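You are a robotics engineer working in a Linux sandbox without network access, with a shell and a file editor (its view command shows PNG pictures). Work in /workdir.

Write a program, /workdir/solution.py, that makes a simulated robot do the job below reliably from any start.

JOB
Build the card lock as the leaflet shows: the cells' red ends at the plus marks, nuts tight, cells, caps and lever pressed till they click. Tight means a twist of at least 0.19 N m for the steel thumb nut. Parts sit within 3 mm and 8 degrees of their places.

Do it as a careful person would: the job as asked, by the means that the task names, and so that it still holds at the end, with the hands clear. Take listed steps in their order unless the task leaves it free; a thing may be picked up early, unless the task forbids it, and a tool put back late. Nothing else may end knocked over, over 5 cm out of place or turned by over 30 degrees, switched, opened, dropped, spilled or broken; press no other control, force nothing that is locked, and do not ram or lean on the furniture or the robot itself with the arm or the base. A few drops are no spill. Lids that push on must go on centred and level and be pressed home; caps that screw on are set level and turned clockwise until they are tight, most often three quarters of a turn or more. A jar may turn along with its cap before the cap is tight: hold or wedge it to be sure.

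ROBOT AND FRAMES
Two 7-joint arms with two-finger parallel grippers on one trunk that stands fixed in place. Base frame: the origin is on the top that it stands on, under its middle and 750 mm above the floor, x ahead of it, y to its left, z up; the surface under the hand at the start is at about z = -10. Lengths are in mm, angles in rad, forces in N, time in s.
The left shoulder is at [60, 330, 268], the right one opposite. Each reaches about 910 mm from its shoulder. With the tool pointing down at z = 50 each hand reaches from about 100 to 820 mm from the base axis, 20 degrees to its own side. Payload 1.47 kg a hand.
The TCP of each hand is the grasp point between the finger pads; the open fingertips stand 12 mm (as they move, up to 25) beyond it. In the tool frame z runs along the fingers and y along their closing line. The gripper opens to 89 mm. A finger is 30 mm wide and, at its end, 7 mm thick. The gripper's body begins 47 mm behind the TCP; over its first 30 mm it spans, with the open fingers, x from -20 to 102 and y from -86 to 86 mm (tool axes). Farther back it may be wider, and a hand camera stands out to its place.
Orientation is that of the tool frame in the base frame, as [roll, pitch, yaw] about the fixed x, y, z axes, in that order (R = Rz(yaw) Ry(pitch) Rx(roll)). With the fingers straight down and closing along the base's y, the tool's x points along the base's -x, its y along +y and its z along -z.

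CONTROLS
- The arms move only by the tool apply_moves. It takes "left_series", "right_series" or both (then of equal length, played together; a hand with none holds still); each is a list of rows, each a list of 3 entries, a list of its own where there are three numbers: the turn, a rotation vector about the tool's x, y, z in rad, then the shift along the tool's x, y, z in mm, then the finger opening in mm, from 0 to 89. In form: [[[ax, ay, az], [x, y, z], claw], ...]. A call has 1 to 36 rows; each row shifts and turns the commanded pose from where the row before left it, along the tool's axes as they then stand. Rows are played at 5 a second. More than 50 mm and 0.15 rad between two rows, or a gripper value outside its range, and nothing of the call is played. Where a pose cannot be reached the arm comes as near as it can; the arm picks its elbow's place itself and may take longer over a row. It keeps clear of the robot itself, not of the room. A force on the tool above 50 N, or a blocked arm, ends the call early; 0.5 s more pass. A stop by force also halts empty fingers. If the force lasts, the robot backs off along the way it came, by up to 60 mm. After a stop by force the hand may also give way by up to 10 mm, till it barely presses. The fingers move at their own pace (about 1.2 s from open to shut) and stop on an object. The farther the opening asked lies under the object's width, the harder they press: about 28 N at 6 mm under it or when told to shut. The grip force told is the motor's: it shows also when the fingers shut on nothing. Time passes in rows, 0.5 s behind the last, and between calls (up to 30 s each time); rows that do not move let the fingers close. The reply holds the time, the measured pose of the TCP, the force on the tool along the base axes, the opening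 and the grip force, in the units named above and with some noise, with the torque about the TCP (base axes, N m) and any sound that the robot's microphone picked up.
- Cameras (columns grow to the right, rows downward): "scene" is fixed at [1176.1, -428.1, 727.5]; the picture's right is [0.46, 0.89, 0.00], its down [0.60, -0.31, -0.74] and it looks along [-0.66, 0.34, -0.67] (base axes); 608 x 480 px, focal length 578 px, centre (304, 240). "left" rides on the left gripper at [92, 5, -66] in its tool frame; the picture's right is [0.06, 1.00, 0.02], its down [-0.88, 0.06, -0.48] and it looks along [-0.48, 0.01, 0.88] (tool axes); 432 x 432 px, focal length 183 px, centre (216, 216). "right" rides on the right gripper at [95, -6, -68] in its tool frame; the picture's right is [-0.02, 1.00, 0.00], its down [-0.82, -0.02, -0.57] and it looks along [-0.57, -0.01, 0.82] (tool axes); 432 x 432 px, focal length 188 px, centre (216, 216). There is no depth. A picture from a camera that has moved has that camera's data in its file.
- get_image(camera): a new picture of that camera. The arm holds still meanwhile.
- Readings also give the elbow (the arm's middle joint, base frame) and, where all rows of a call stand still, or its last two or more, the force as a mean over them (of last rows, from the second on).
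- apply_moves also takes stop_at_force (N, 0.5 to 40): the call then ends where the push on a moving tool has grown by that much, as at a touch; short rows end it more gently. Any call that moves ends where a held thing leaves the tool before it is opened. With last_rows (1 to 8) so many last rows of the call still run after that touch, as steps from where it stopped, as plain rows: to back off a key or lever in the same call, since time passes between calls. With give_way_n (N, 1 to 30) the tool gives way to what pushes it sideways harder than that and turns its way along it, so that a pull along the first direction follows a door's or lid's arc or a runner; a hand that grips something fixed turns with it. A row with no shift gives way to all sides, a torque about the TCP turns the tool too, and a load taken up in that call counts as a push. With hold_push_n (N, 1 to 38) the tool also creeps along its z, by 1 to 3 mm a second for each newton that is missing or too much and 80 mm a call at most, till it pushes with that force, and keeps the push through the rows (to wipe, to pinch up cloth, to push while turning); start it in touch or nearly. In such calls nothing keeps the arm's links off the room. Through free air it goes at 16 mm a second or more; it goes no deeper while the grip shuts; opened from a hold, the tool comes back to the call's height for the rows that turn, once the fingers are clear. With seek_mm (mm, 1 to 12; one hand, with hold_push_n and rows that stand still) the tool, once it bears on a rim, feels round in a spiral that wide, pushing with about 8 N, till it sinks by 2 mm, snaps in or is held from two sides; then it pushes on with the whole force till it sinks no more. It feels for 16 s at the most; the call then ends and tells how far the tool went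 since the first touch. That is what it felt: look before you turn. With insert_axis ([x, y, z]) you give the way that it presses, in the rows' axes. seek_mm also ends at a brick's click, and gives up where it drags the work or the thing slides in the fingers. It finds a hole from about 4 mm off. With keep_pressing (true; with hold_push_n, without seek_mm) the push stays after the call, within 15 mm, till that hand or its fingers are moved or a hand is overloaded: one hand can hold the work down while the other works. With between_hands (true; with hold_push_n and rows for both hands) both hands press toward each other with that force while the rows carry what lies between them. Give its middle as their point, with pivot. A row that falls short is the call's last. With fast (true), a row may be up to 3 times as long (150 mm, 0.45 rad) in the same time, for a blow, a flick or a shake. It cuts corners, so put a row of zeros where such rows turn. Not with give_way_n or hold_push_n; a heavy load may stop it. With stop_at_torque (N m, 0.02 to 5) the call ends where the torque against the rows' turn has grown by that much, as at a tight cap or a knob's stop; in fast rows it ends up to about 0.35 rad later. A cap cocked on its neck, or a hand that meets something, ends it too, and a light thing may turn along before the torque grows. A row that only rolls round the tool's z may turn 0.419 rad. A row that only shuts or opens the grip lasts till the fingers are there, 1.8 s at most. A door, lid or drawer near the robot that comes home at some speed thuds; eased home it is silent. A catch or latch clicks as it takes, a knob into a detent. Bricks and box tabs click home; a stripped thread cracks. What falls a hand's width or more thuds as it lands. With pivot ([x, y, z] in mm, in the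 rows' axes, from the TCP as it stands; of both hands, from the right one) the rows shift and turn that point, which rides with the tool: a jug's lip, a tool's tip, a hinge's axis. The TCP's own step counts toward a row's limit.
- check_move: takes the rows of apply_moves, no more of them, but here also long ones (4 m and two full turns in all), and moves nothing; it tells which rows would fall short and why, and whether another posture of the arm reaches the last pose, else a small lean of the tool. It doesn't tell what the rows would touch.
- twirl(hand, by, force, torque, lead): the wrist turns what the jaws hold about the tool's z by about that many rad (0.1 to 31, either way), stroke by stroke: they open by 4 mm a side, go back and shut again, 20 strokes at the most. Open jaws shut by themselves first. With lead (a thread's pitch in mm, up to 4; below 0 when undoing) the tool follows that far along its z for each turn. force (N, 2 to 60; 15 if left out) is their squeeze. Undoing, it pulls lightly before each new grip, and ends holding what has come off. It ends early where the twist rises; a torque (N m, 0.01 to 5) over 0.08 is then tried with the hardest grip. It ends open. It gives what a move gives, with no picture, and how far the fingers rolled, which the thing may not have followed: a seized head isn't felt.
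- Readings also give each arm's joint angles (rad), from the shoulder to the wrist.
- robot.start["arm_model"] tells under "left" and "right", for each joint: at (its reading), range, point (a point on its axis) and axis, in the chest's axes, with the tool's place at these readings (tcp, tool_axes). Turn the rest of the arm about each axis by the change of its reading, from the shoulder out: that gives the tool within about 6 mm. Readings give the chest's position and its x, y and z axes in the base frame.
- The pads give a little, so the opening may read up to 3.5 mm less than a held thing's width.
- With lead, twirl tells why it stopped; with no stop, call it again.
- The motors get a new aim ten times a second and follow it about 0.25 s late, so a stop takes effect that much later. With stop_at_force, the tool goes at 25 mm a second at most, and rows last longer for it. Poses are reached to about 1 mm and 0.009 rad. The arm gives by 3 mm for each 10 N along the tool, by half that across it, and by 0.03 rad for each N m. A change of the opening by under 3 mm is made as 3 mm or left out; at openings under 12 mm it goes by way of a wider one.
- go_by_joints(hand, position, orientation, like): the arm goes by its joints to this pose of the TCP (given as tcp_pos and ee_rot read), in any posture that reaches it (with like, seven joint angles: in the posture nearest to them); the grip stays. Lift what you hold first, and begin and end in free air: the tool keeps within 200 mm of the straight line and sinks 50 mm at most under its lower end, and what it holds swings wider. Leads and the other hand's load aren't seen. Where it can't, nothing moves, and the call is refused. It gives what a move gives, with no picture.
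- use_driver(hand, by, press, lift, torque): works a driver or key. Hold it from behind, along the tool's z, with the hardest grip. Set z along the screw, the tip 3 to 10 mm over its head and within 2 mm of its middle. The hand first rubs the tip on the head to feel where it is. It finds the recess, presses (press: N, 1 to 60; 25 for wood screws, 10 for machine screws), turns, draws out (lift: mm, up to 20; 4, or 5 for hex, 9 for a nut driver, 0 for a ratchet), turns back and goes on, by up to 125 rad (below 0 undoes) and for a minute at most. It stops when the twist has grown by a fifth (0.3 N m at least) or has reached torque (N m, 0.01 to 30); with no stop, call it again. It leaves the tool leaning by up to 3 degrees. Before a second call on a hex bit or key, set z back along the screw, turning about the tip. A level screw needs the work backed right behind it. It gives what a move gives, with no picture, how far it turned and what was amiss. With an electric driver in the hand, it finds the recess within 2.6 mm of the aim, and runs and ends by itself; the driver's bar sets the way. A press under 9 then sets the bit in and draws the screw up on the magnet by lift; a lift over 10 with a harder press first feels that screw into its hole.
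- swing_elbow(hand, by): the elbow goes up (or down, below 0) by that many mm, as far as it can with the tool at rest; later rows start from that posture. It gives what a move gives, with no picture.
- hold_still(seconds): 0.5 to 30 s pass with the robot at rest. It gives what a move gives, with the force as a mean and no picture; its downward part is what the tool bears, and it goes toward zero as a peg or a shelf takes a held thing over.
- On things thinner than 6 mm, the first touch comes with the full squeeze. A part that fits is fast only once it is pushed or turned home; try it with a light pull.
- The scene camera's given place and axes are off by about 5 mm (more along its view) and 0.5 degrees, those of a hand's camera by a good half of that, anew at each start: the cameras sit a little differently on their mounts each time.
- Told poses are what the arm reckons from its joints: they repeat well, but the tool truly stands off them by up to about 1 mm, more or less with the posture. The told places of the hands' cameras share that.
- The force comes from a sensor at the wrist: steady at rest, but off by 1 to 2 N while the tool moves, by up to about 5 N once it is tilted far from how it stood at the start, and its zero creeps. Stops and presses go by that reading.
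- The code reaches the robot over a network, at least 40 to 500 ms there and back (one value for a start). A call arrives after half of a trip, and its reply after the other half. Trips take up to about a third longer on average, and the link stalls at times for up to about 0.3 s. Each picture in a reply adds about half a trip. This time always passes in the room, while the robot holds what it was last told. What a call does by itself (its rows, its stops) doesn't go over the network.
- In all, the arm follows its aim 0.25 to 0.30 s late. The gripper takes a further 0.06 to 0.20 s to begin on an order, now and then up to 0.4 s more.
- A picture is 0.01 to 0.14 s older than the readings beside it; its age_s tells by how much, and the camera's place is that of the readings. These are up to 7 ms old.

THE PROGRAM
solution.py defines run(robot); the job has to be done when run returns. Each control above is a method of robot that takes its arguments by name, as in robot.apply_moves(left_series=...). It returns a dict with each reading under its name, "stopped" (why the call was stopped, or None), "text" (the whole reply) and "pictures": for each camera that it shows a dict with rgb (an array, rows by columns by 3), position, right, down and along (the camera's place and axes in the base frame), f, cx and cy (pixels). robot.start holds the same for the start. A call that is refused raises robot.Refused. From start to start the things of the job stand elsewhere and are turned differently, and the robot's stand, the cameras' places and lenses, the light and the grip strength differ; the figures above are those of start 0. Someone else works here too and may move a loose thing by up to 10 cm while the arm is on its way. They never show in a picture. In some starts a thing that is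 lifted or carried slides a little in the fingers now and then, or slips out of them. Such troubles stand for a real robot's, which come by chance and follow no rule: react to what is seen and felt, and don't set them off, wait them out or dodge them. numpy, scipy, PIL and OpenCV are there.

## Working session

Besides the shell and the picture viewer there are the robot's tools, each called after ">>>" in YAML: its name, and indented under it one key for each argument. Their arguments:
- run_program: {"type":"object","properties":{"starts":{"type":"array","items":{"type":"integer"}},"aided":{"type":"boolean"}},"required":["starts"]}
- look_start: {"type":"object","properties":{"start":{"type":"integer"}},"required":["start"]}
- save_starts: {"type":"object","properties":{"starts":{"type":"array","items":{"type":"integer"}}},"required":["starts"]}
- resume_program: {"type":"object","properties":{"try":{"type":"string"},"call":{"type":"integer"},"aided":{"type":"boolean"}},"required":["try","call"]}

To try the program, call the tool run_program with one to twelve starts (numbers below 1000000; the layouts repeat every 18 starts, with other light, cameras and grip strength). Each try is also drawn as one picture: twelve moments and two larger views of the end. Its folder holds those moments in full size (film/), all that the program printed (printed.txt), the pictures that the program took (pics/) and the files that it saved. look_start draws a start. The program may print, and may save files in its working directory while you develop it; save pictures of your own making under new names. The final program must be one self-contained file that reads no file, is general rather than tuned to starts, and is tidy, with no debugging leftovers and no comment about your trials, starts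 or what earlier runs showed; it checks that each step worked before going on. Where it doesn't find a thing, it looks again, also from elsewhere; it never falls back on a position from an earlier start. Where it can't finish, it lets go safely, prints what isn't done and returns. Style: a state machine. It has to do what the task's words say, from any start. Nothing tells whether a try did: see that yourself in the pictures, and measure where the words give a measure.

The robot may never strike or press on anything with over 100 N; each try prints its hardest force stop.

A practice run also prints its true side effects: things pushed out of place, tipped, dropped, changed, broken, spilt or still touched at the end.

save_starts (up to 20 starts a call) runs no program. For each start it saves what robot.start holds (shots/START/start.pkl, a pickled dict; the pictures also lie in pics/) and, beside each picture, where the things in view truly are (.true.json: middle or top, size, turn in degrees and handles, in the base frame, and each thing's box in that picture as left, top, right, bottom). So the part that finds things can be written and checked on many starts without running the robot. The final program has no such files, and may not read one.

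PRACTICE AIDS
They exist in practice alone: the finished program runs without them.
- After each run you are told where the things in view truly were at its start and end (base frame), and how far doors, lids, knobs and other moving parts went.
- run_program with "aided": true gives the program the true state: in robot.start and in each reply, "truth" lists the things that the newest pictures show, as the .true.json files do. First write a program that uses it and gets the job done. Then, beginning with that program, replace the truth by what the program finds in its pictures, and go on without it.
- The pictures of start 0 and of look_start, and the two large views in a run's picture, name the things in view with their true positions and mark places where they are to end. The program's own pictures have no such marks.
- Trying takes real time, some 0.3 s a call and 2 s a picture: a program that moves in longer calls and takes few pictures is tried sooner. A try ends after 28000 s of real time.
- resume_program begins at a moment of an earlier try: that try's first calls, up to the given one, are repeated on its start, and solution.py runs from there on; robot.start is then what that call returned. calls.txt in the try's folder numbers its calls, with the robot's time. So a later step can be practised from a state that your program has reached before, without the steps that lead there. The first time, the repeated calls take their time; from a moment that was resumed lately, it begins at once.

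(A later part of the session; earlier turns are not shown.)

View /workdir/v/a.png

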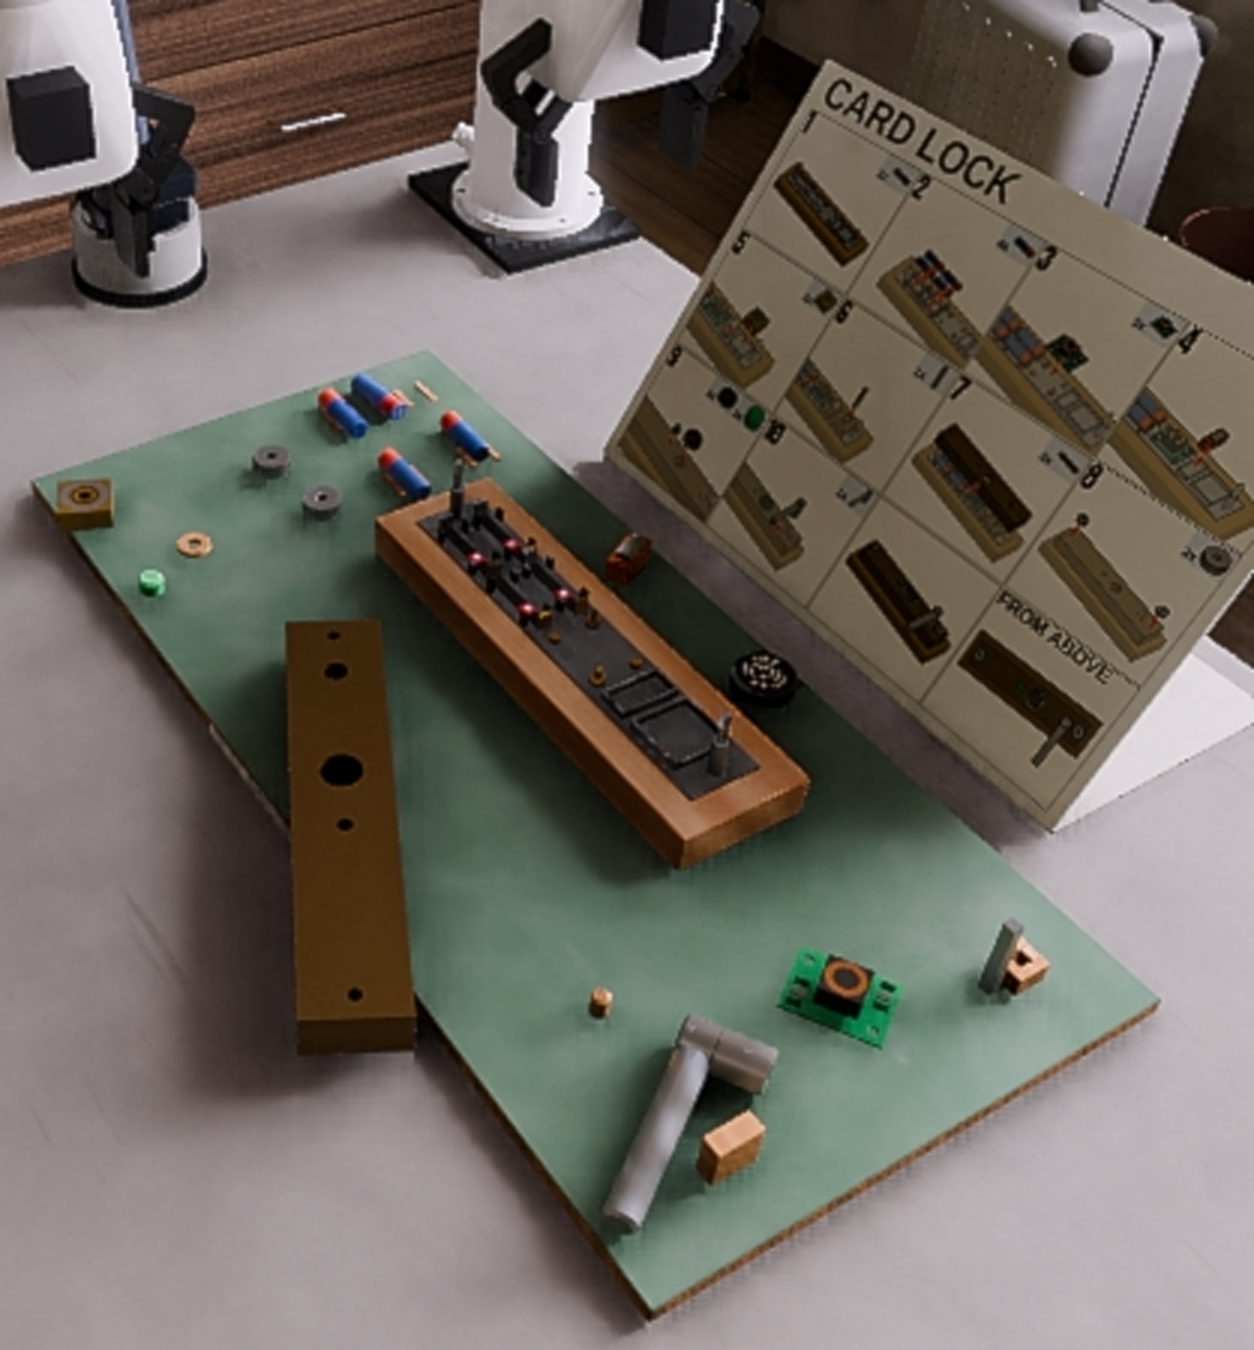

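View /workdir/v/b.png

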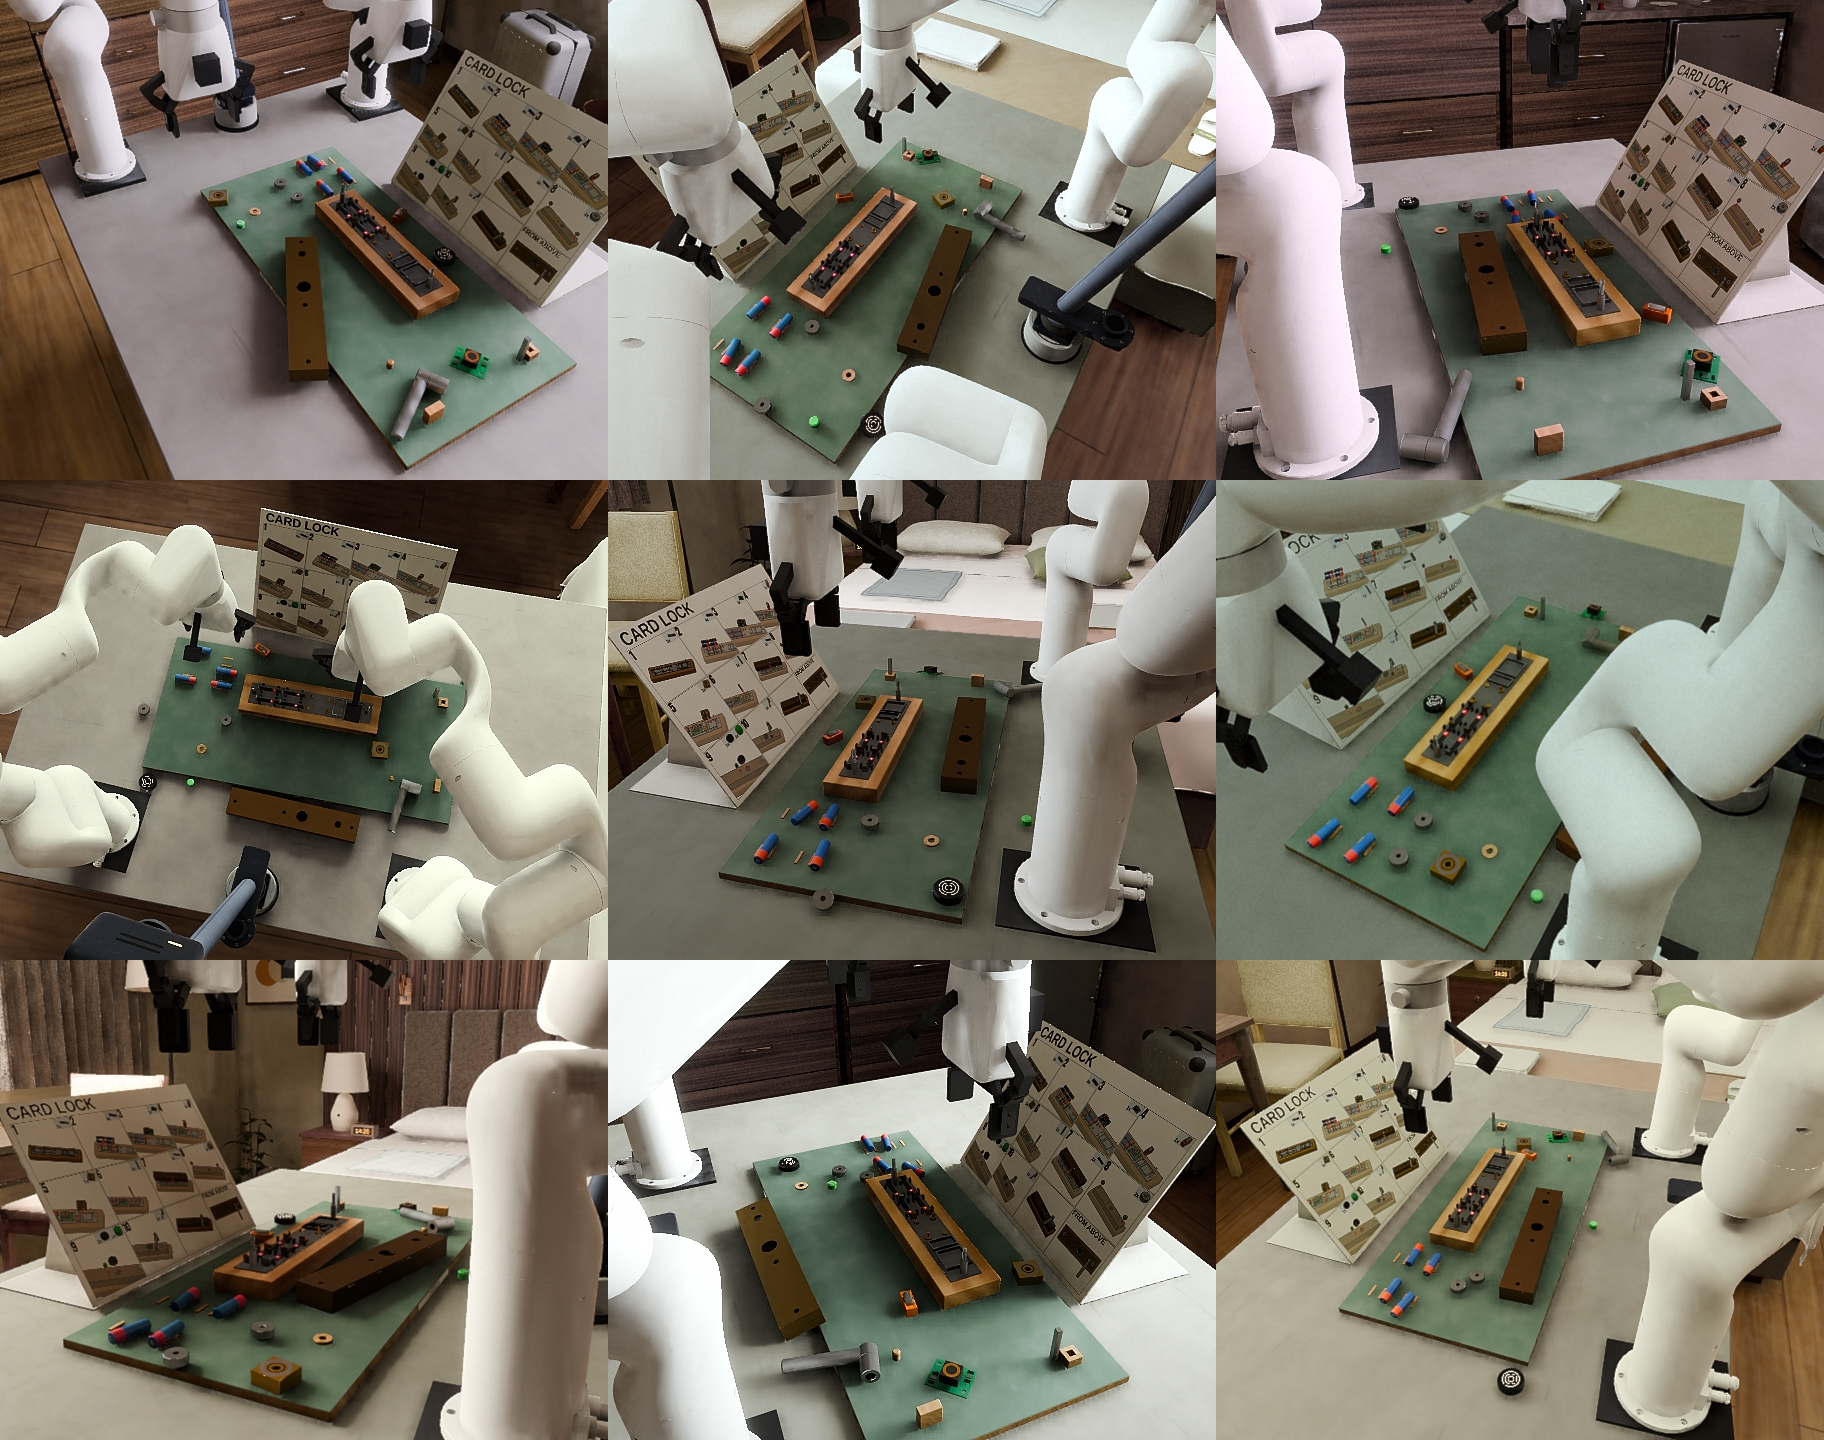

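View /workdir/v/c.png

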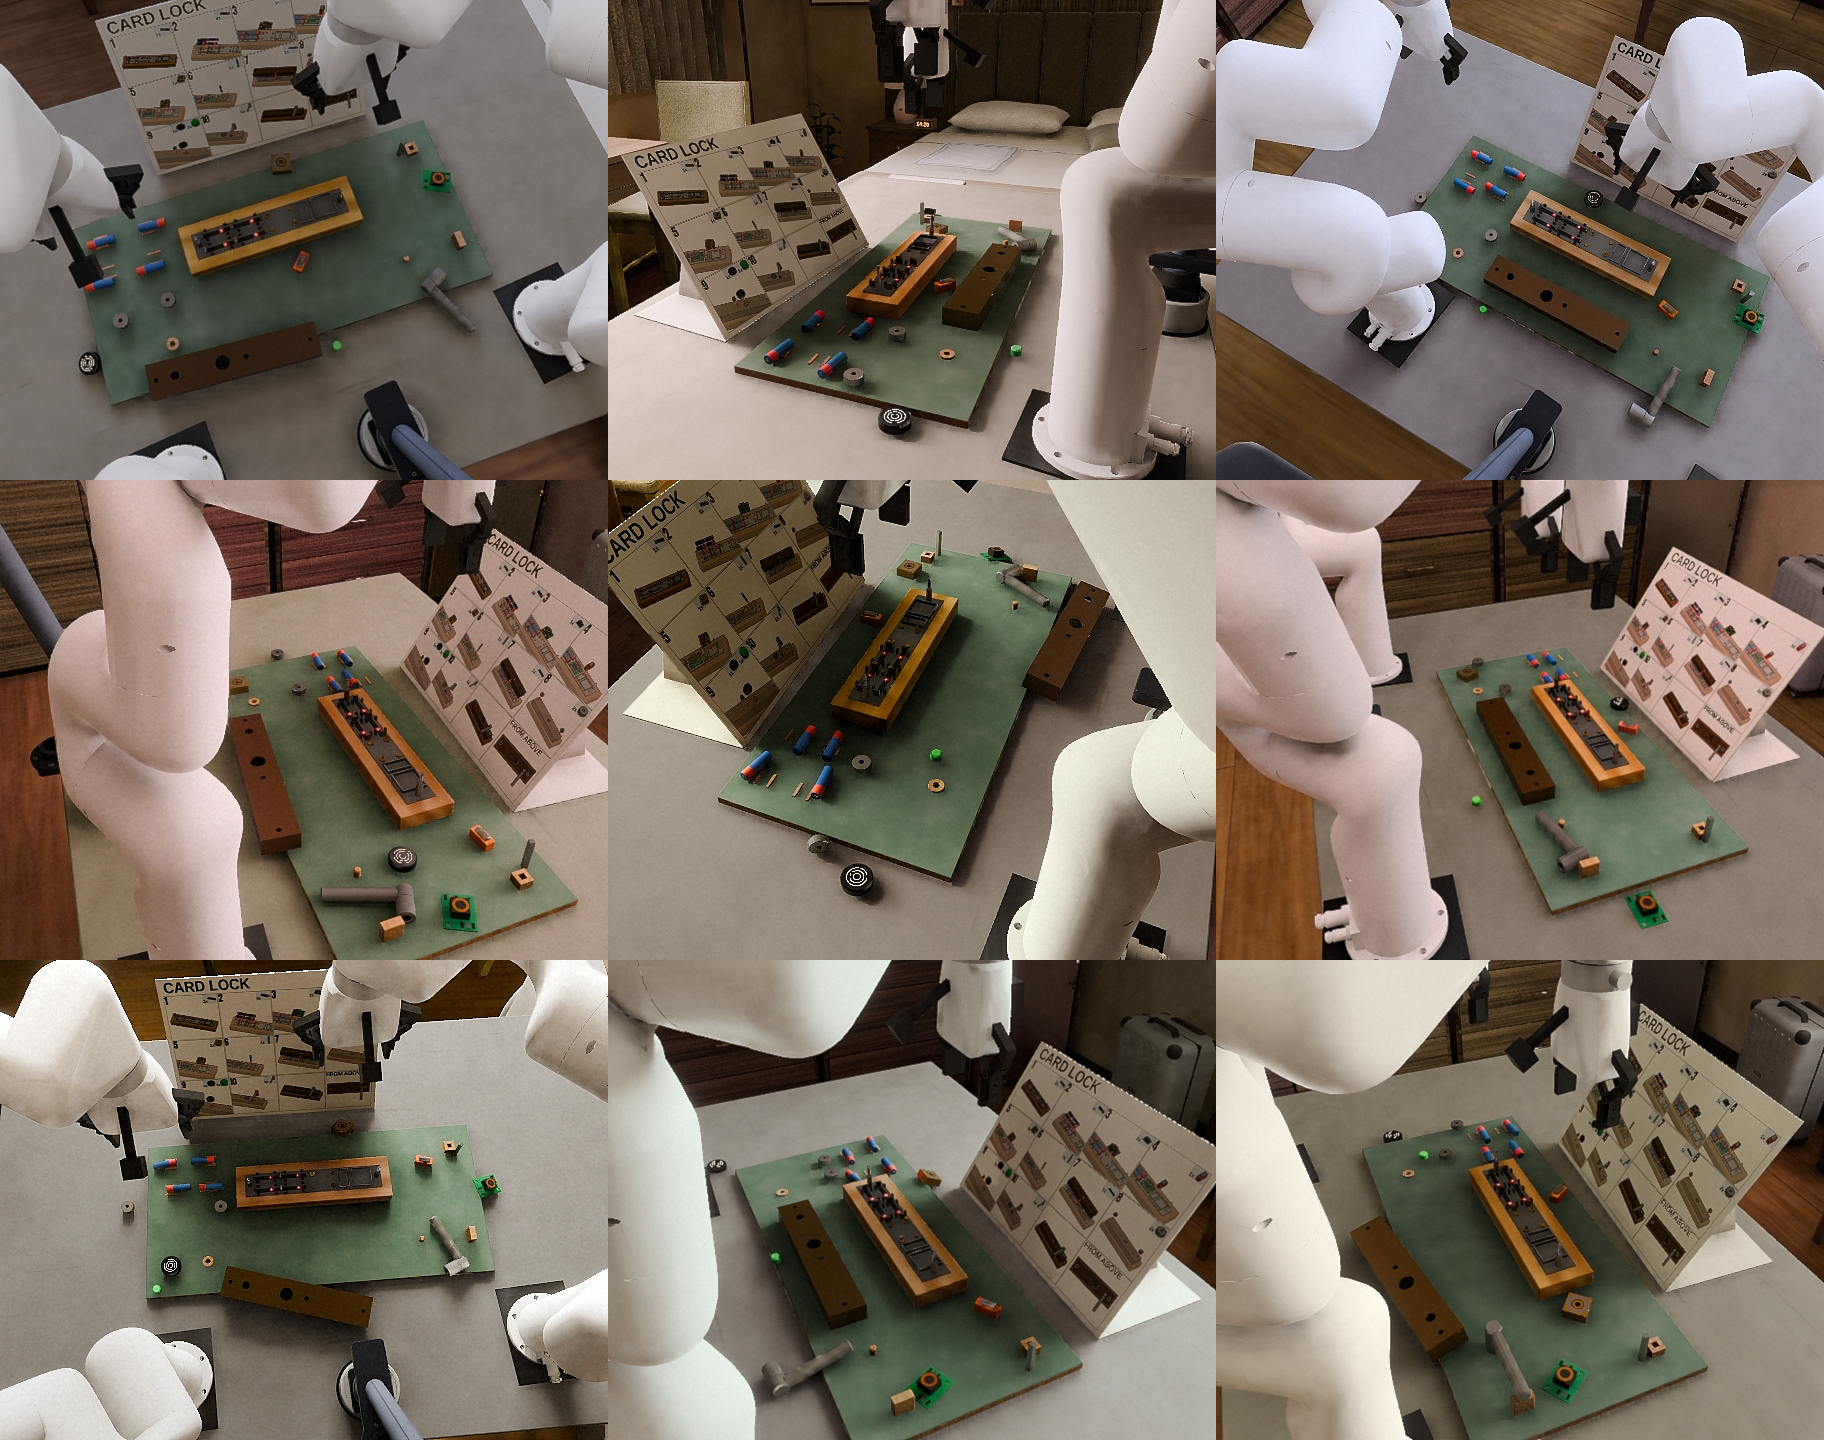

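```bash
cd /workdir; cat > tab.py <<'E'
import json,pickle,numpy as np
T={}
for i in range(18):
    d={}
    for c in ['scene','left','right']:
        for t in json.load(open(f'shots/{i}/pics/000_{c}.true.json'))['things']:
            d[(t['name'],tuple(t['centre']))]=t
    T[i]=list(d.values())
names=sorted({t['name'] for i in T for t in T[i]})
for n in names:
    print(n)
    for i in T:
        L=[t for t in T[i] if t['name']==n]
        print('  ',i,' | '.join(f"{[int(x) for x in t['centre']]} y{int(t['yaw'])} t{t['tilt']}" for t in L), [int(x) for x in L[0]['size']] if L else '', [int(x) for x in L[0]['foot_top_z']] if L else '')
E
python3 tab.py
```

```text
bronze lock cover
   0 [618, -135, 17] y155 t0 [284, 57, 29] [2, 32]
   1 [221, 34, 26] y103 t0 [288, 58, 30] [11, 41]
   2 [287, -112, 26] y87 t0 [283, 57, 29] [11, 41]
   3 [167, -45, 13] y-89 t0 [277, 55, 29] [-2, 27]
   4 [221, 32, 23] y93 t0 [270, 54, 28] [9, 37]
   5 [124, 83, 12] y-102 t0 [270, 54, 28] [-2, 26]
   6 [255, 14, 17] y-110 t0 [283, 57, 29] [2, 32]
   7 [193, -21, 15] y92 t13 [284, 57, 29] [-6, 37]
   8 [288, 99, 19] y-90 t0 [273, 55, 28] [5, 33]
   9 [205, 184, 23] y81 t0 [279, 56, 29] [9, 38]
   10 [274, 42, 22] y-88 t0 [273, 55, 28] [8, 36]
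   11 [235, 93, 18] y96 t0 [285, 57, 29] [4, 33]
   12 [192, -28, 19] y89 t0 [275, 55, 28] [5, 33]
   13 [188, -163, 19] y-93 t9 [269, 54, 28] [-1, 39]
   14 [282, -33, 20] y-86 t0 [268, 54, 28] [7, 34]
   15 [172, 103, 20] y71 t8 [269, 54, 28] [-3, 42]
   16 [257, 62, 18] y91 t0 [268, 54, 28] [4, 32]
   17 [190, -69, 15] y-85 t11 [280, 56, 29] [-9, 39]
card lock board
   0   
   1 [361, 39, 18] y-90 t0 [696, 328, 39] [-1, 38]
   2   
   3 [367, -26, 17] y-87 t0 [669, 316, 37] [-2, 36]
   4   
   5   
   6 [339, -4, 10] y-96 t0 [684, 322, 38] [-9, 29]
   7 [379, -46, 13] y-89 t0 [684, 323, 38] [-6, 32]
   8 [374, -2, 12] y-94 t0 [658, 310, 37] [-6, 31]
   9   
   10 [368, 49, 15] y-86 t0 [658, 310, 37] [-3, 33]
   11 [333, 103, 11] y-84 t0 [687, 324, 38] [-8, 30]
   12 [339, -25, 12] y-85 t0 [663, 313, 37] [-7, 30]
   13 [366, -13, 17] y-88 t0 [649, 306, 36] [-1, 35]
   14 [374, -24, 14] y-85 t0 [647, 305, 36] [-4, 32]
   15   
   16   
   17   
card lock leaflet
   0 [581, 300, 120] y3 t0 [412, 189, 260] [-10, 250]
   1   
   2 [656, -34, 132] y-87 t0 [420, 193, 265] [0, 265]
   3   
   4 [611, 50, 127] y-93 t0 [409, 188, 258] [-2, 256]
   5 [617, -15, 127] y-95 t0 [409, 187, 258] [-2, 256]
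   6   
   7   
   8   
   9 [649, -19, 126] y-95 t0 [405, 186, 256] [-2, 254]
   10   
   11   
   12 [623, 31, 125] y-90 t0 [416, 191, 263] [-7, 256]
   13   
   14   
   15 [646, 85, 123] y-93 t0 [396, 182, 250] [-3, 248]
   16 [648, -25, 119] y-90 t0 [400, 183, 253] [-7, 246]
   17 [656, -58, 124] y-99 t0 [423, 194, 268] [-9, 258]
clutch motor
   0 [502, 132, 13] y29 t0 [16, 35, 21] [2, 23]
   1 [516, -65, 22] y135 t0 [16, 36, 21] [11, 32]
   2 [492, -227, 22] y48 t0 [16, 35, 21] [11, 32]
   3 [515, 113, 20] y158 t0 [15, 34, 21] [10, 30]
   4 [448, 61, 19] y-32 t0 [15, 33, 20] [9, 29]
   5 [458, -28, 19] y-110 t0 [15, 33, 20] [9, 29]
   6 [468, -72, 13] y99 t0 [16, 35, 21] [2, 23]
   7 [341, -177, 16] y-7 t0 [16, 35, 21] [6, 27]
   8 [364, -181, 15] y63 t0 [15, 34, 20] [5, 25]
   9 [315, 19, 19] y41 t0 [15, 35, 21] [9, 30]
   10 [334, 72, 18] y-31 t0 [15, 34, 20] [8, 28]
   11 [349, -89, 14] y171 t0 [16, 35, 21] [4, 25]
   12 [453, -223, 15] y12 t0 [15, 34, 20] [5, 25]
   13 [489, -79, 20] y95 t0 [15, 33, 20] [10, 30]
   14 [501, -29, 17] y-129 t0 [15, 33, 20] [7, 27]
   15 [406, -181, 19] y160 t0 [15, 33, 20] [9, 29]
   16 [443, -128, 14] y36 t0 [15, 33, 20] [4, 24]
   17 [498, 3, 13] y-63 t0 [15, 35, 21] [2, 23]
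door lever
   0 [862, -80, 13] y-55 t90 [24, 118, 45] [-1, 26]
   1 [194, -189, 20] y177 t90 [24, 119, 46] [4, 35]
   2 [187, -342, 17] y-116 t90 [23, 117, 45] [-2, 36]
   3 [237, -268, 19] y175 t90 [23, 115, 44] [5, 33]
   4 [140, -218, 14] y-136 t90 [22, 112, 43] [-5, 32]
   5 [256, -208, 19] y-175 t90 [22, 112, 43] [6, 32]
   6 [245, -258, 13] y-33 t90 [23, 117, 45] [0, 26]
   7 [213, -242, 14] y165 t90 [23, 117, 45] [-2, 30]
   8 [192, -261, 10] y123 t90 [23, 113, 43] [-7, 28]
   9 [152, -189, 14] y-158 t90 [23, 115, 44] [-5, 34]
   10 [295, -176, 18] y-40 t90 [23, 113, 43] [5, 31]
   11 [200, -144, 13] y-179 t90 [24, 118, 45] [-11, 38]
   12 [267, -281, 15] y162 t90 [23, 114, 44] [2, 28]
   13 [288, -269, 20] y154 t90 [22, 111, 43] [7, 33]
   14 [289, -255, 16] y108 t90 [22, 111, 43] [4, 29]
   15 [231, -181, 18] y20 t90 [22, 111, 43] [6, 31]
   16 [191, -115, 11] y-172 t90 [22, 111, 43] [-9, 31]
   17 [255, -274, 25] y-5 t0 [23, 116, 44] [2, 47]
green signal lens
   0 [384, -151, 9] y-6 t0 [16, 16, 14] [2, 16]
   1 [256, 356, 18] y152 t0 [16, 16, 14] [11, 25]
   2 [152, 70, 6] y135 t0 [16, 16, 14] [0, 13]
   3 [184, 187, 5] y66 t0 [15, 15, 13] [-2, 12]
   4 [113, 207, 4] y-166 t0 [15, 15, 13] [-2, 11]
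   5 [167, 287, 5] y112 t0 [15, 15, 13] [-2, 11]
   6 [147, -46, -2] y-79 t0 [16, 16, 14] [-9, 4]
   7 [327, 146, 12] y38 t0 [16, 16, 14] [6, 19]
   8 [194, 12, 1] y69 t0 [15, 15, 13] [-6, 7]
   9 [163, 22, 4] y-142 t0 [15, 15, 13] [-2, 11]
   10 [180, 196, 3] y-100 t0 [15, 15, 13] [-3, 10]
   11 [149, 202, -1] y155 t0 [16, 16, 14] [-8, 5]
   12   
   13 [283, 149, 17] y114 t0 [15, 15, 13] [10, 23]
   14 [199, -135, 2] y-106 t0 [15, 15, 13] [-4, 8]
   15 [219, 354, 15] y106 t0 [15, 15, 13] [9, 22]
   16 [199, 94, 11] y58 t0 [15, 15, 13] [4, 17]
   17 [332, 227, 9] y63 t0 [15, 15, 14] [2, 16]
lock cell
   0 [268, 76, 9] y11 t15 | [337, 106, 9] y180 t15 | [274, 43, 9] y-177 t15 | [357, 47, 9] y-177 t15 [49, 14, 14] [0, 18]
   1 [456, 340, 18] y106 t15 | [478, 246, 18] y-94 t15 | [416, 338, 18] y90 t15 | [417, 254, 18] y90 t15 [50, 14, 14] [9, 27]
   2 [432, 194, 18] y82 t15 | [445, 97, 18] y-79 t15 | [380, 176, 18] y94 t15 | [378, 105, 18] y75 t15 [49, 14, 14] [9, 27]
   3 [485, 252, 16] y91 t15 | [446, 178, 16] y-88 t15 | [408, 263, 16] y-89 t15 | [412, 182, 16] y93 t15 [48, 14, 14] [8, 25]
   4 [439, 346, 15] y88 t15 | [418, 266, 15] y-108 t15 | [367, 343, 15] y92 t15 | [381, 268, 15] y88 t15 [47, 13, 13] [7, 23]
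   5 [457, 336, 16] y80 t15 | [453, 254, 16] y-95 t15 | [400, 334, 16] y81 t15 | [396, 247, 16] y89 t15 [47, 13, 13] [7, 24]
   6 [469, 289, 9] y70 t15 | [457, 190, 9] y-90 t15 | [428, 281, 9] y84 t15 | [395, 191, 9] y-102 t15 [49, 14, 14] [1, 18]
   7 [469, 255, 12] y79 t15 | [479, 140, 12] y-67 t15 | [434, 267, 12] y89 t15 | [432, 178, 12] y100 t15 [49, 14, 14] [4, 21]
   8 [485, 267, 12] y84 t15 | [482, 180, 12] y-91 t15 | [454, 289, 12] y76 t15 | [443, 195, 12] y86 t15 [47, 14, 14] [3, 20]
   9 [489, 322, 16] y85 t15 | [483, 230, 16] y-99 t15 | [417, 347, 16] y81 t15 | [410, 259, 16] y84 t15 [48, 14, 14] [7, 24]
   10 [458, 345, 15] y88 t15 | [463, 259, 15] y-86 t15 | [377, 343, 15] y86 t15 | [387, 247, 15] y-89 t15 [47, 14, 14] [6, 23]
   11 [419, 407, 10] y96 t15 | [428, 324, 10] y-84 t15 | [341, 393, 10] y-88 t15 | [371, 334, 10] y92 t15 [49, 14, 14] [2, 19]
   12 [425, 268, 11] y95 t15 | [409, 197, 11] y-83 t15 | [370, 272, 11] y88 t15 | [375, 183, 11] y95 t15 [48, 14, 14] [3, 20]
   13 [485, 259, 17] y79 t15 | [452, 195, 17] y-87 t15 | [395, 248, 17] y97 t15 | [413, 188, 17] y-84 t15 [47, 13, 13] [8, 25]
   14 [441, 258, 13] y98 t15 | [443, 181, 13] y-92 t15 | [402, 257, 13] y-85 t15 | [410, 173, 13] y96 t15 [46, 13, 13] [5, 21]
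   15 [467, 328, 15] y-85 t15 | [465, 254, 15] y-94 t15 | [413, 305, 15] y89 t15 | [407, 242, 15] y87 t15 [47, 13, 13] [7, 23]
   16 [453, 354, 11] y84 t15 | [453, 267, 11] y-88 t15 | [396, 330, 11] y-91 t15 | [381, 255, 11] y103 t15 [46, 13, 13] [3, 19]
   17 [525, 236, 9] y90 t15 | [498, 162, 9] y-95 t15 | [465, 239, 9] y83 t15 | [441, 168, 9] y82 t15 [49, 14, 14] [1, 18]
lock chassis
   0 [568, 45, 40] y3 t0 [314, 88, 76] [2, 78]
   1 [405, 40, 49] y-90 t0 [318, 90, 77] [11, 87]
   2 [401, -107, 49] y-87 t0 [312, 88, 75] [11, 86]
   3 [410, -24, 47] y-87 t0 [306, 86, 74] [10, 83]
   4 [363, 69, 45] y-92 t0 [298, 84, 72] [9, 80]
   5 [379, 47, 45] y-91 t0 [298, 84, 72] [9, 81]
   6 [382, -9, 40] y-96 t0 [313, 88, 75] [2, 78]
   7 [423, -45, 43] y-89 t0 [313, 88, 75] [6, 81]
   8 [416, -5, 41] y-94 t0 [301, 85, 72] [5, 78]
   9 [394, 41, 46] y-95 t0 [308, 86, 74] [9, 83]
   10 [410, 52, 44] y-86 t0 [301, 85, 72] [8, 80]
   11 [377, 107, 41] y-84 t0 [314, 88, 76] [4, 79]
   12 [381, -21, 41] y-85 t0 [303, 85, 73] [5, 78]
   13 [408, -11, 46] y-88 t0 [297, 83, 71] [10, 82]
   14 [416, -21, 42] y-85 t0 [296, 83, 71] [7, 78]
   15 [384, 44, 44] y-93 t0 [297, 84, 71] [9, 80]
   16 [391, 66, 40] y-88 t0 [296, 83, 71] [4, 76]
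   17 [408, -38, 40] y-95 t0 [309, 87, 74] [2, 77]
reader circuit
   0 [829, 37, 10] y35 t0 [53, 41, 16] [2, 18]
   1 [434, -283, 19] y44 t0 [54, 42, 16] [11, 27]
   2 [500, -334, 19] y55 t0 [53, 41, 16] [11, 27]
   3 [558, -369, 6] y-110 t0 [52, 40, 15] [-2, 14]
   4 [338, -270, 12] y-22 t16 [50, 39, 15] [-2, 27]
   5 [331, -294, 12] y95 t15 [50, 39, 15] [-2, 26]
   6 [283, -334, 10] y-33 t0 [53, 41, 16] [2, 18]
   7 [343, -306, 13] y135 t0 [53, 41, 16] [6, 21]
   8 [317, -281, 13] y20 t0 [51, 39, 15] [5, 20]
   9 [359, -268, 17] y-120 t0 [52, 40, 15] [9, 24]
   10 [515, -282, 11] y9 t20 [51, 39, 15] [-3, 26]
   11 [425, -224, 11] y-81 t0 [53, 41, 16] [4, 19]
   12 [372, -318, 12] y68 t0 [51, 40, 15] [5, 20]
   13 [373, -357, 13] y-135 t13 [50, 39, 15] [-1, 28]
   14 [374, -382, 3] y-87 t0 [50, 39, 15] [-4, 10]
   15 [342, -299, 12] y-77 t14 [50, 39, 15] [-3, 26]
   16 [316, -209, 12] y-156 t0 [50, 39, 15] [4, 19]
   17 [315, -316, 10] y30 t0 [52, 41, 15] [2, 18]
round reader cap
   0 [632, 140, 9] y72 t0 [39, 39, 14] [2, 16]
   1 [179, 308, 9] y121 t20 [40, 40, 14] [-7, 25]
   2 [203, 222, 18] y157 t0 [39, 39, 14] [11, 25]
   3 [163, 277, 5] y-157 t0 [38, 38, 13] [-2, 12]
   4 [198, 370, 15] y127 t0 [37, 37, 13] [9, 22]
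   5 [459, 60, 16] y77 t0 [37, 37, 13] [9, 22]
   6 [472, -184, 9] y102 t0 [39, 39, 14] [2, 16]
   7 [272, 245, 12] y-92 t0 [39, 39, 14] [6, 19]
   8 [260, 370, 1] y-22 t0 [38, 38, 13] [-6, 7]
   9 [300, 404, 7] y-170 t19 [38, 38, 13] [-7, 21]
   10 [264, 393, 3] y74 t0 [38, 38, 13] [-3, 10]
   11 [472, 153, 10] y136 t0 [39, 39, 14] [4, 17]
   12 [336, -227, 11] y-85 t0 [38, 38, 13] [5, 18]
   13 [296, 347, 6] y57 t0 [37, 37, 13] [-1, 12]
   14 [518, 49, 13] y-11 t0 [37, 37, 13] [7, 20]
   15 [259, 327, 15] y-22 t0 [37, 37, 13] [9, 22]
   16 [159, 415, 0] y179 t0 [37, 37, 13] [-7, 6]
   17 [305, 332, -3] y125 t0 [39, 39, 14] [-9, 4]
spring cassette
   0 [290, -158, 10] y70 t0 [35, 35, 16] [2, 18]
   1 [330, -177, 19] y-117 t0 [36, 36, 16] [11, 27]
   2 [483, -30, 19] y-83 t0 [35, 35, 16] [11, 27]
   3 [347, -194, 17] y-82 t0 [34, 34, 15] [10, 25]
   4 [431, -81, 16] y93 t0 [33, 33, 15] [9, 24]
   5 [282, 307, 17] y89 t0 [33, 33, 15] [9, 24]
   6 [281, 323, 10] y74 t0 [35, 35, 16] [2, 18]
   7 [523, -185, 13] y166 t0 [35, 35, 16] [6, 21]
   8 [385, -224, 13] y105 t0 [34, 34, 15] [5, 20]
   9 [500, -23, 17] y72 t0 [35, 35, 15] [9, 24]
   10 [450, -168, 16] y169 t0 [34, 34, 15] [8, 23]
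   11 [194, 423, 11] y-109 t0 [35, 35, 16] [4, 19]
   12 [206, 231, 12] y-179 t0 [34, 34, 15] [5, 20]
   13 [492, -235, 18] y-3 t0 [33, 33, 15] [10, 25]
   14 [253, 236, 14] y30 t0 [33, 33, 15] [7, 21]
   15 [501, -33, 13] y50 t21 [33, 33, 15] [-3, 28]
   16 [509, 205, 7] y1 t27 [33, 33, 15] [-7, 21]
   17 [389, -228, 10] y41 t0 [35, 35, 15] [2, 18]
square spindle
   0 [859, 107, 28] y-176 t0 [8, 8, 51] [2, 53]
   1 [487, -261, 37] y-93 t0 [8, 8, 52] [11, 63]
   2 [456, -380, 37] y-83 t0 [8, 8, 51] [11, 62]
   3 [500, -287, 35] y109 t0 [8, 8, 50] [10, 60]
   4 [415, -212, 33] y-101 t0 [7, 7, 48] [9, 57]
   5 [407, -229, 33] y92 t0 [7, 7, 48] [9, 58]
   6 [406, -284, 28] y-121 t0 [8, 8, 51] [2, 53]
   7 [474, -326, 31] y-95 t0 [8, 8, 51] [6, 56]
   8 [473, -277, 30] y4 t0 [8, 8, 49] [5, 54]
   9 [434, -229, 34] y-69 t0 [8, 8, 50] [9, 59]
   10 [500, -204, 32] y-173 t0 [8, 8, 49] [8, 57]
   11 [450, -199, 29] y-1 t0 [8, 8, 51] [4, 55]
   12 [486, -277, 29] y172 t0 [8, 8, 49] [5, 54]
   13 [468, -311, 34] y-28 t0 [7, 7, 48] [10, 58]
   14 [500, -305, 31] y-176 t0 [7, 7, 48] [7, 55]
   15 [415, -248, 33] y137 t0 [7, 7, 48] [9, 57]
   16 [443, -235, 28] y-73 t0 [7, 7, 48] [4, 52]
   17 [420, -335, 27] y-24 t0 [8, 8, 50] [2, 53]
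steel thumb nut
   0 [306, -28, 10] y-69 t0 | [363, -18, 10] y-21 t0 [25, 25, 15] [2, 17]
   1 [342, 381, 18] y-88 t0 | [367, 227, 18] y-68 t0 [26, 26, 15] [11, 26]
   2 [301, 179, 19] y150 t0 | [323, 128, 19] y-171 t0 [25, 25, 15] [11, 26]
   3 [320, 336, 6] y91 t0 | [334, 148, 17] y-152 t0 [25, 25, 14] [-2, 13]
   4 [340, 405, 7] y81 t31 | [322, 271, 16] y89 t0 [24, 24, 14] [-7, 21]
   5 [345, 324, 16] y107 t0 | [349, 261, 16] y2 t0 [24, 24, 14] [9, 23]
   6 [387, 328, 10] y-16 t0 | [330, 242, 10] y-125 t0 [25, 25, 15] [2, 17]
   7 [352, 183, 13] y138 t0 | [392, 145, 13] y122 t0 [25, 25, 15] [6, 20]
   8 [383, 234, 12] y86 t0 | [360, 207, 12] y92 t0 [24, 24, 14] [5, 19]
   9 [343, 333, 16] y-141 t0 | [344, 250, 16] y138 t0 [25, 25, 14] [9, 23]
   10 [338, 356, 15] y-95 t0 | [336, 243, 15] y176 t0 [24, 24, 14] [8, 22]
   11 [269, 456, -1] y124 t0 | [280, 278, 11] y67 t0 [26, 26, 15] [-8, 6]
   12 [305, 333, 0] y-107 t0 | [309, 186, 12] y-17 t0 [25, 25, 14] [-7, 7]
   13 [359, 324, 10] y39 t90 | [363, 203, 17] y29 t0 [24, 24, 14] [-6, 26]
   14 [284, 279, 14] y141 t0 | [316, 158, 14] y-48 t0 [24, 24, 14] [7, 20]
   15 [390, 407, 4] y24 t0 | [362, 226, 16] y-159 t0 [24, 24, 14] [-3, 11]
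   16 [349, 333, 11] y-79 t0 | [345, 280, 11] y79 t0 [24, 24, 14] [4, 18]
   17 [431, 294, 10] y-9 t0 | [370, 208, 10] y106 t0 [25, 25, 14] [2, 17]
```

>>> look_start:
  start: 9

```text
time_s: 0.0
left_tcp_pos: [378.9, 265.3, 335.9]
left_ee_rot: [-3.133, 0.004, 3.141]
left_ft_force: [0.0, 0.0, 0.0]
left_ft_torque: [0.0, 0.0, 0.0]
left_grip_width: 88.9
left_grip_force: 0.1
left_joint angles: [0.806, -0.597, -0.443, 2.211, -0.237, 1.477, -2.688]
left_elbow: [-11.1, 436.1, 537.0]
right_tcp_pos: [448.3, -113.9, 275.7]
right_ee_rot: [3.14, 0.0, 3.141]
right_ft_force: [0.0, 0.0, 0.0]
right_ft_torque: [0.0, 0.0, 0.0]
right_grip_width: 88.9
right_grip_force: 0.0
right_joint angles: [0.621, -0.11, -0.11, 2.025, -0.012, 1.227, -2.623]
right_elbow: [79.0, -323.0, 565.0]
chest position: [0.1, -0.0, 268.2]
chest axes: [[1.0, 0.0, 0.0], [0.0, 1.0, 0.0], [0.0, 0.0, 1.0]]
pictures: runs/002_start9/pics/000_scene.png, runs/002_start9/pics/000_right.png, runs/002_start9/pics/000_left.png
```

View /workdir/runs/002_start9/pics/000_scene.png

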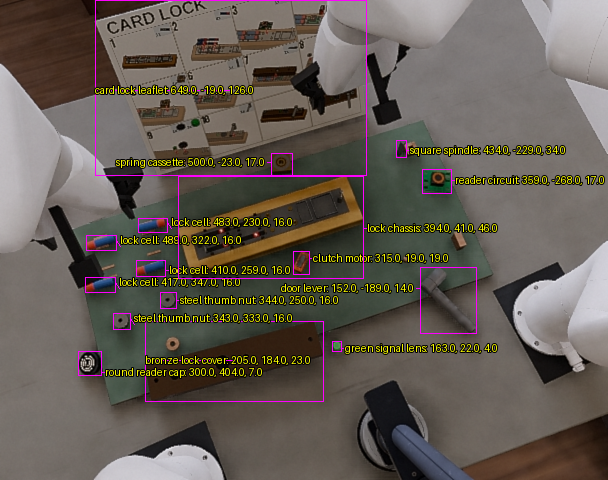

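```bash
cd /workdir; python3 -c "
import cv2,numpy as np,pickle
from scipy.spatial.transform import Rotation as Ro
np.set_printoptions(precision=2,suppress=True,linewidth=200)
ims=[np.hstack([cv2.imread(f'shots/{i}/pics/000_{c}.png') for c in ['left','right']]) for i in range(18)]
cv2.imwrite('v/b.png',np.vstack([np.hstack(ims[1+r*2:1+r*2+2]) for r in range(3)]))
for i in range(18):
    d=pickle.load(open(f'shots/{i}/start.pkl','rb'))
    s=''
    for h in ['left','right']:
        R=Ro.from_euler('xyz',d[h+'_ee_rot']).as_matrix();p=np.array(d[h+'_tcp_pos']);c=d['pictures'][h]
        s+=f\"{p} {d[h+'_ee_rot'][2]} {R.T@(c['position']-p)} {R.T@c['along']} {c['f']} | \"
    print(i,s,d['pictures']['scene']['position'],d['pictures']['scene']['f'])
"
```

```text
0 [446.4 122.1 265.1] -3.141 [ 91.8    4.62 -65.4 ] [-0.48  0.01  0.88] 183.3 | [ 416.  -203.8  266.3] 3.14 [ 94.3   -3.02 -67.8 ] [-0.58 -0.02  0.82] 187.5 |  [1176.1 -428.1  727.5] 577.7
1 [348.  304.7 357.5] 3.142 [ 90.     3.17 -64.09] [-0.56  0.03  0.83] 187.2 | [386.3 -63.7 282.1] -3.14 [ 90.39   4.84 -67.61] [-0.54  0.05  0.84] 207.4 |  [-23.9 521.5 822.8] 509.5
2 [442.9 134.8 263.9] -3.141 [ 85.6   -0.31 -66.9 ] [-0.51 -0.06  0.86] 183.9 | [ 359.6 -155.5  341.5] 3.142 [ 90.6    4.98 -68.  ] [-0.49 -0.04  0.87] 170.6 |  [ 156.3 -854.   487.1] 622.3
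3 [431.6 166.6 277.8] 3.141 [ 92.2    3.57 -68.3 ] [-0.44  0.01  0.9 ] 179.6 | [ 372.4 -124.1  335.1] -3.142 [ 89.07   3.26 -64.38] [-0.5  -0.07  0.86] 173.8 |  [ -53.2 -135.6 1406. ] 659.4
4 [382.2 260.9 285.8] -3.141 [ 82.8    2.31 -63.9 ] [-0.45  0.04  0.89] 206.7 | [386.5 -63.2 312.1] 3.14 [ 83.89  -3.2  -63.9 ] [-0.47  0.03  0.88] 193.2 |  [143.6 847.5 503.3] 556.6
5 [357.3 396.7 326.3] 3.142 [ 88.6    2.43 -66.  ] [-0.57  0.01  0.82] 184.9 | [463.   -4.5 321.3] -3.141 [ 89.6    1.72 -63.4 ] [-0.46  0.07  0.89] 189.8 |  [  3.2 652.1 711.6] 641.0
6 [394.9 241.4 320.9] -3.142 [ 89.7    1.22 -65.4 ] [-0.58 -0.03  0.81] 200.7 | [379.7 -95.  323.4] -3.142 [ 83.3    7.67 -65.09] [-0.57 -0.06  0.82] 200.5 |  [ 67.2 836.3 328.3] 649.1
7 [371.9 122.9 360.6] 3.142 [ 91.3   -1.34 -64.9 ] [-0.45  0.07  0.89] 169.7 | [ 415.5 -204.2  304.1] -3.14 [ 88.29   6.91 -68.6 ] [-0.56  0.    0.83] 180.5 |  [ 122.5 -708.4  587.5] 593.7
8 [438.6 149.3 281.9] 3.14 [ 89.17   1.12 -64.68] [-0.59  0.04  0.81] 177.3 | [ 348.  -179.5  343.9] -3.141 [ 92.9  -0.4 -67.4] [-0.57 -0.04  0.82] 206.6 |  [155.9 759.6 614.5] 506.3
9 [378.9 265.3 335.9] 3.141 [ 92.12  -5.44 -68.32] [-0.57 -0.    0.82] 188.5 | [ 448.3 -113.9  275.7] 3.141 [ 85.6    4.56 -69.69] [-0.48  0.03  0.88] 194.5 |  [  54.8  133.7 1002.9] 591.8
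10 [333.9 204.6 365. ] -3.14 [ 87.9   -2.02 -69.2 ] [-0.51 -0.    0.86] 197.4 | [ 450.7 -105.7  278.5] -3.14 [ 85.     2.89 -67.61] [-0.54 -0.06  0.84] 166.5 |  [ 27.2 850.7 413.8] 570.8
11 [385.5 465.5 299.2] 3.142 [ 92.3    1.71 -66.3 ] [-0.55 -0.05  0.83] 207.4 | [388.8  45.8 312.5] 3.142 [ 89.7    2.48 -69.  ] [-0.54 -0.    0.84] 174.6 |  [ -47.2  -34.7 1004.3] 536.2
12 [459.3 446.5 264.6] -3.141 [ 86.9    3.49 -67.1 ] [-0.45  0.01  0.89] 201.4 | [462.8  -9.9 334.6] -3.141 [ 91.9    6.71 -69.6 ] [-0.5  -0.04  0.87] 203.8 |  [  59.7 -722.2  661.2] 630.9
13 [345.2 184.4 337.9] 3.14 [ 84.29  -5.6  -63.2 ] [-0.57  0.05  0.82] 183.4 | [ 451.2 -211.8  283.4] 3.14 [ 88.1   -2.43 -68.3 ] [-0.55  0.06  0.83] 202.7 |  [ 84. 683. 662.] 659.4
14 [406.5 221.2 256.1] 3.141 [ 89.1    3.41 -68.7 ] [-0.49 -0.05  0.87] 170.8 | [379.5 -97.6 325.1] 3.14 [ 85.71   7.29 -67.5 ] [-0.52  0.04  0.85] 205.0 |  [ 110.1 -777.7  620.1] 561.9
15 [371.3 275.  333.7] 3.142 [ 85.63  -0.33 -64.53] [-0.45  0.05  0.89] 198.4 | [462.2 -20.5 335.9] -3.141 [ 90.7    3.06 -63.8 ] [-0.59 -0.02  0.81] 200.4 |  [  7.1 106.7 993.9] 537.8
16 [359.6 291.6 317.6] -3.14 [ 91.4    1.64 -67.8 ] [-0.49 -0.07  0.87] 170.9 | [462.8 -12.4 300.7] 3.141 [ 92.1    3.17 -68.9 ] [-0.5  -0.04  0.86] 196.6 |  [ 118.8 -621.   623.4] 606.6
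17 [422.4 189.4 297.8] 3.14 [ 87.7   2.7 -65.5] [-0.46  0.02  0.89] 186.1 | [ 444.  -131.8  278.6] 3.14 [ 86.6   -3.18 -63.2 ] [-0.58 -0.01  0.81] 197.6 |  [  61.8 -654.9  648. ] 580.0
```

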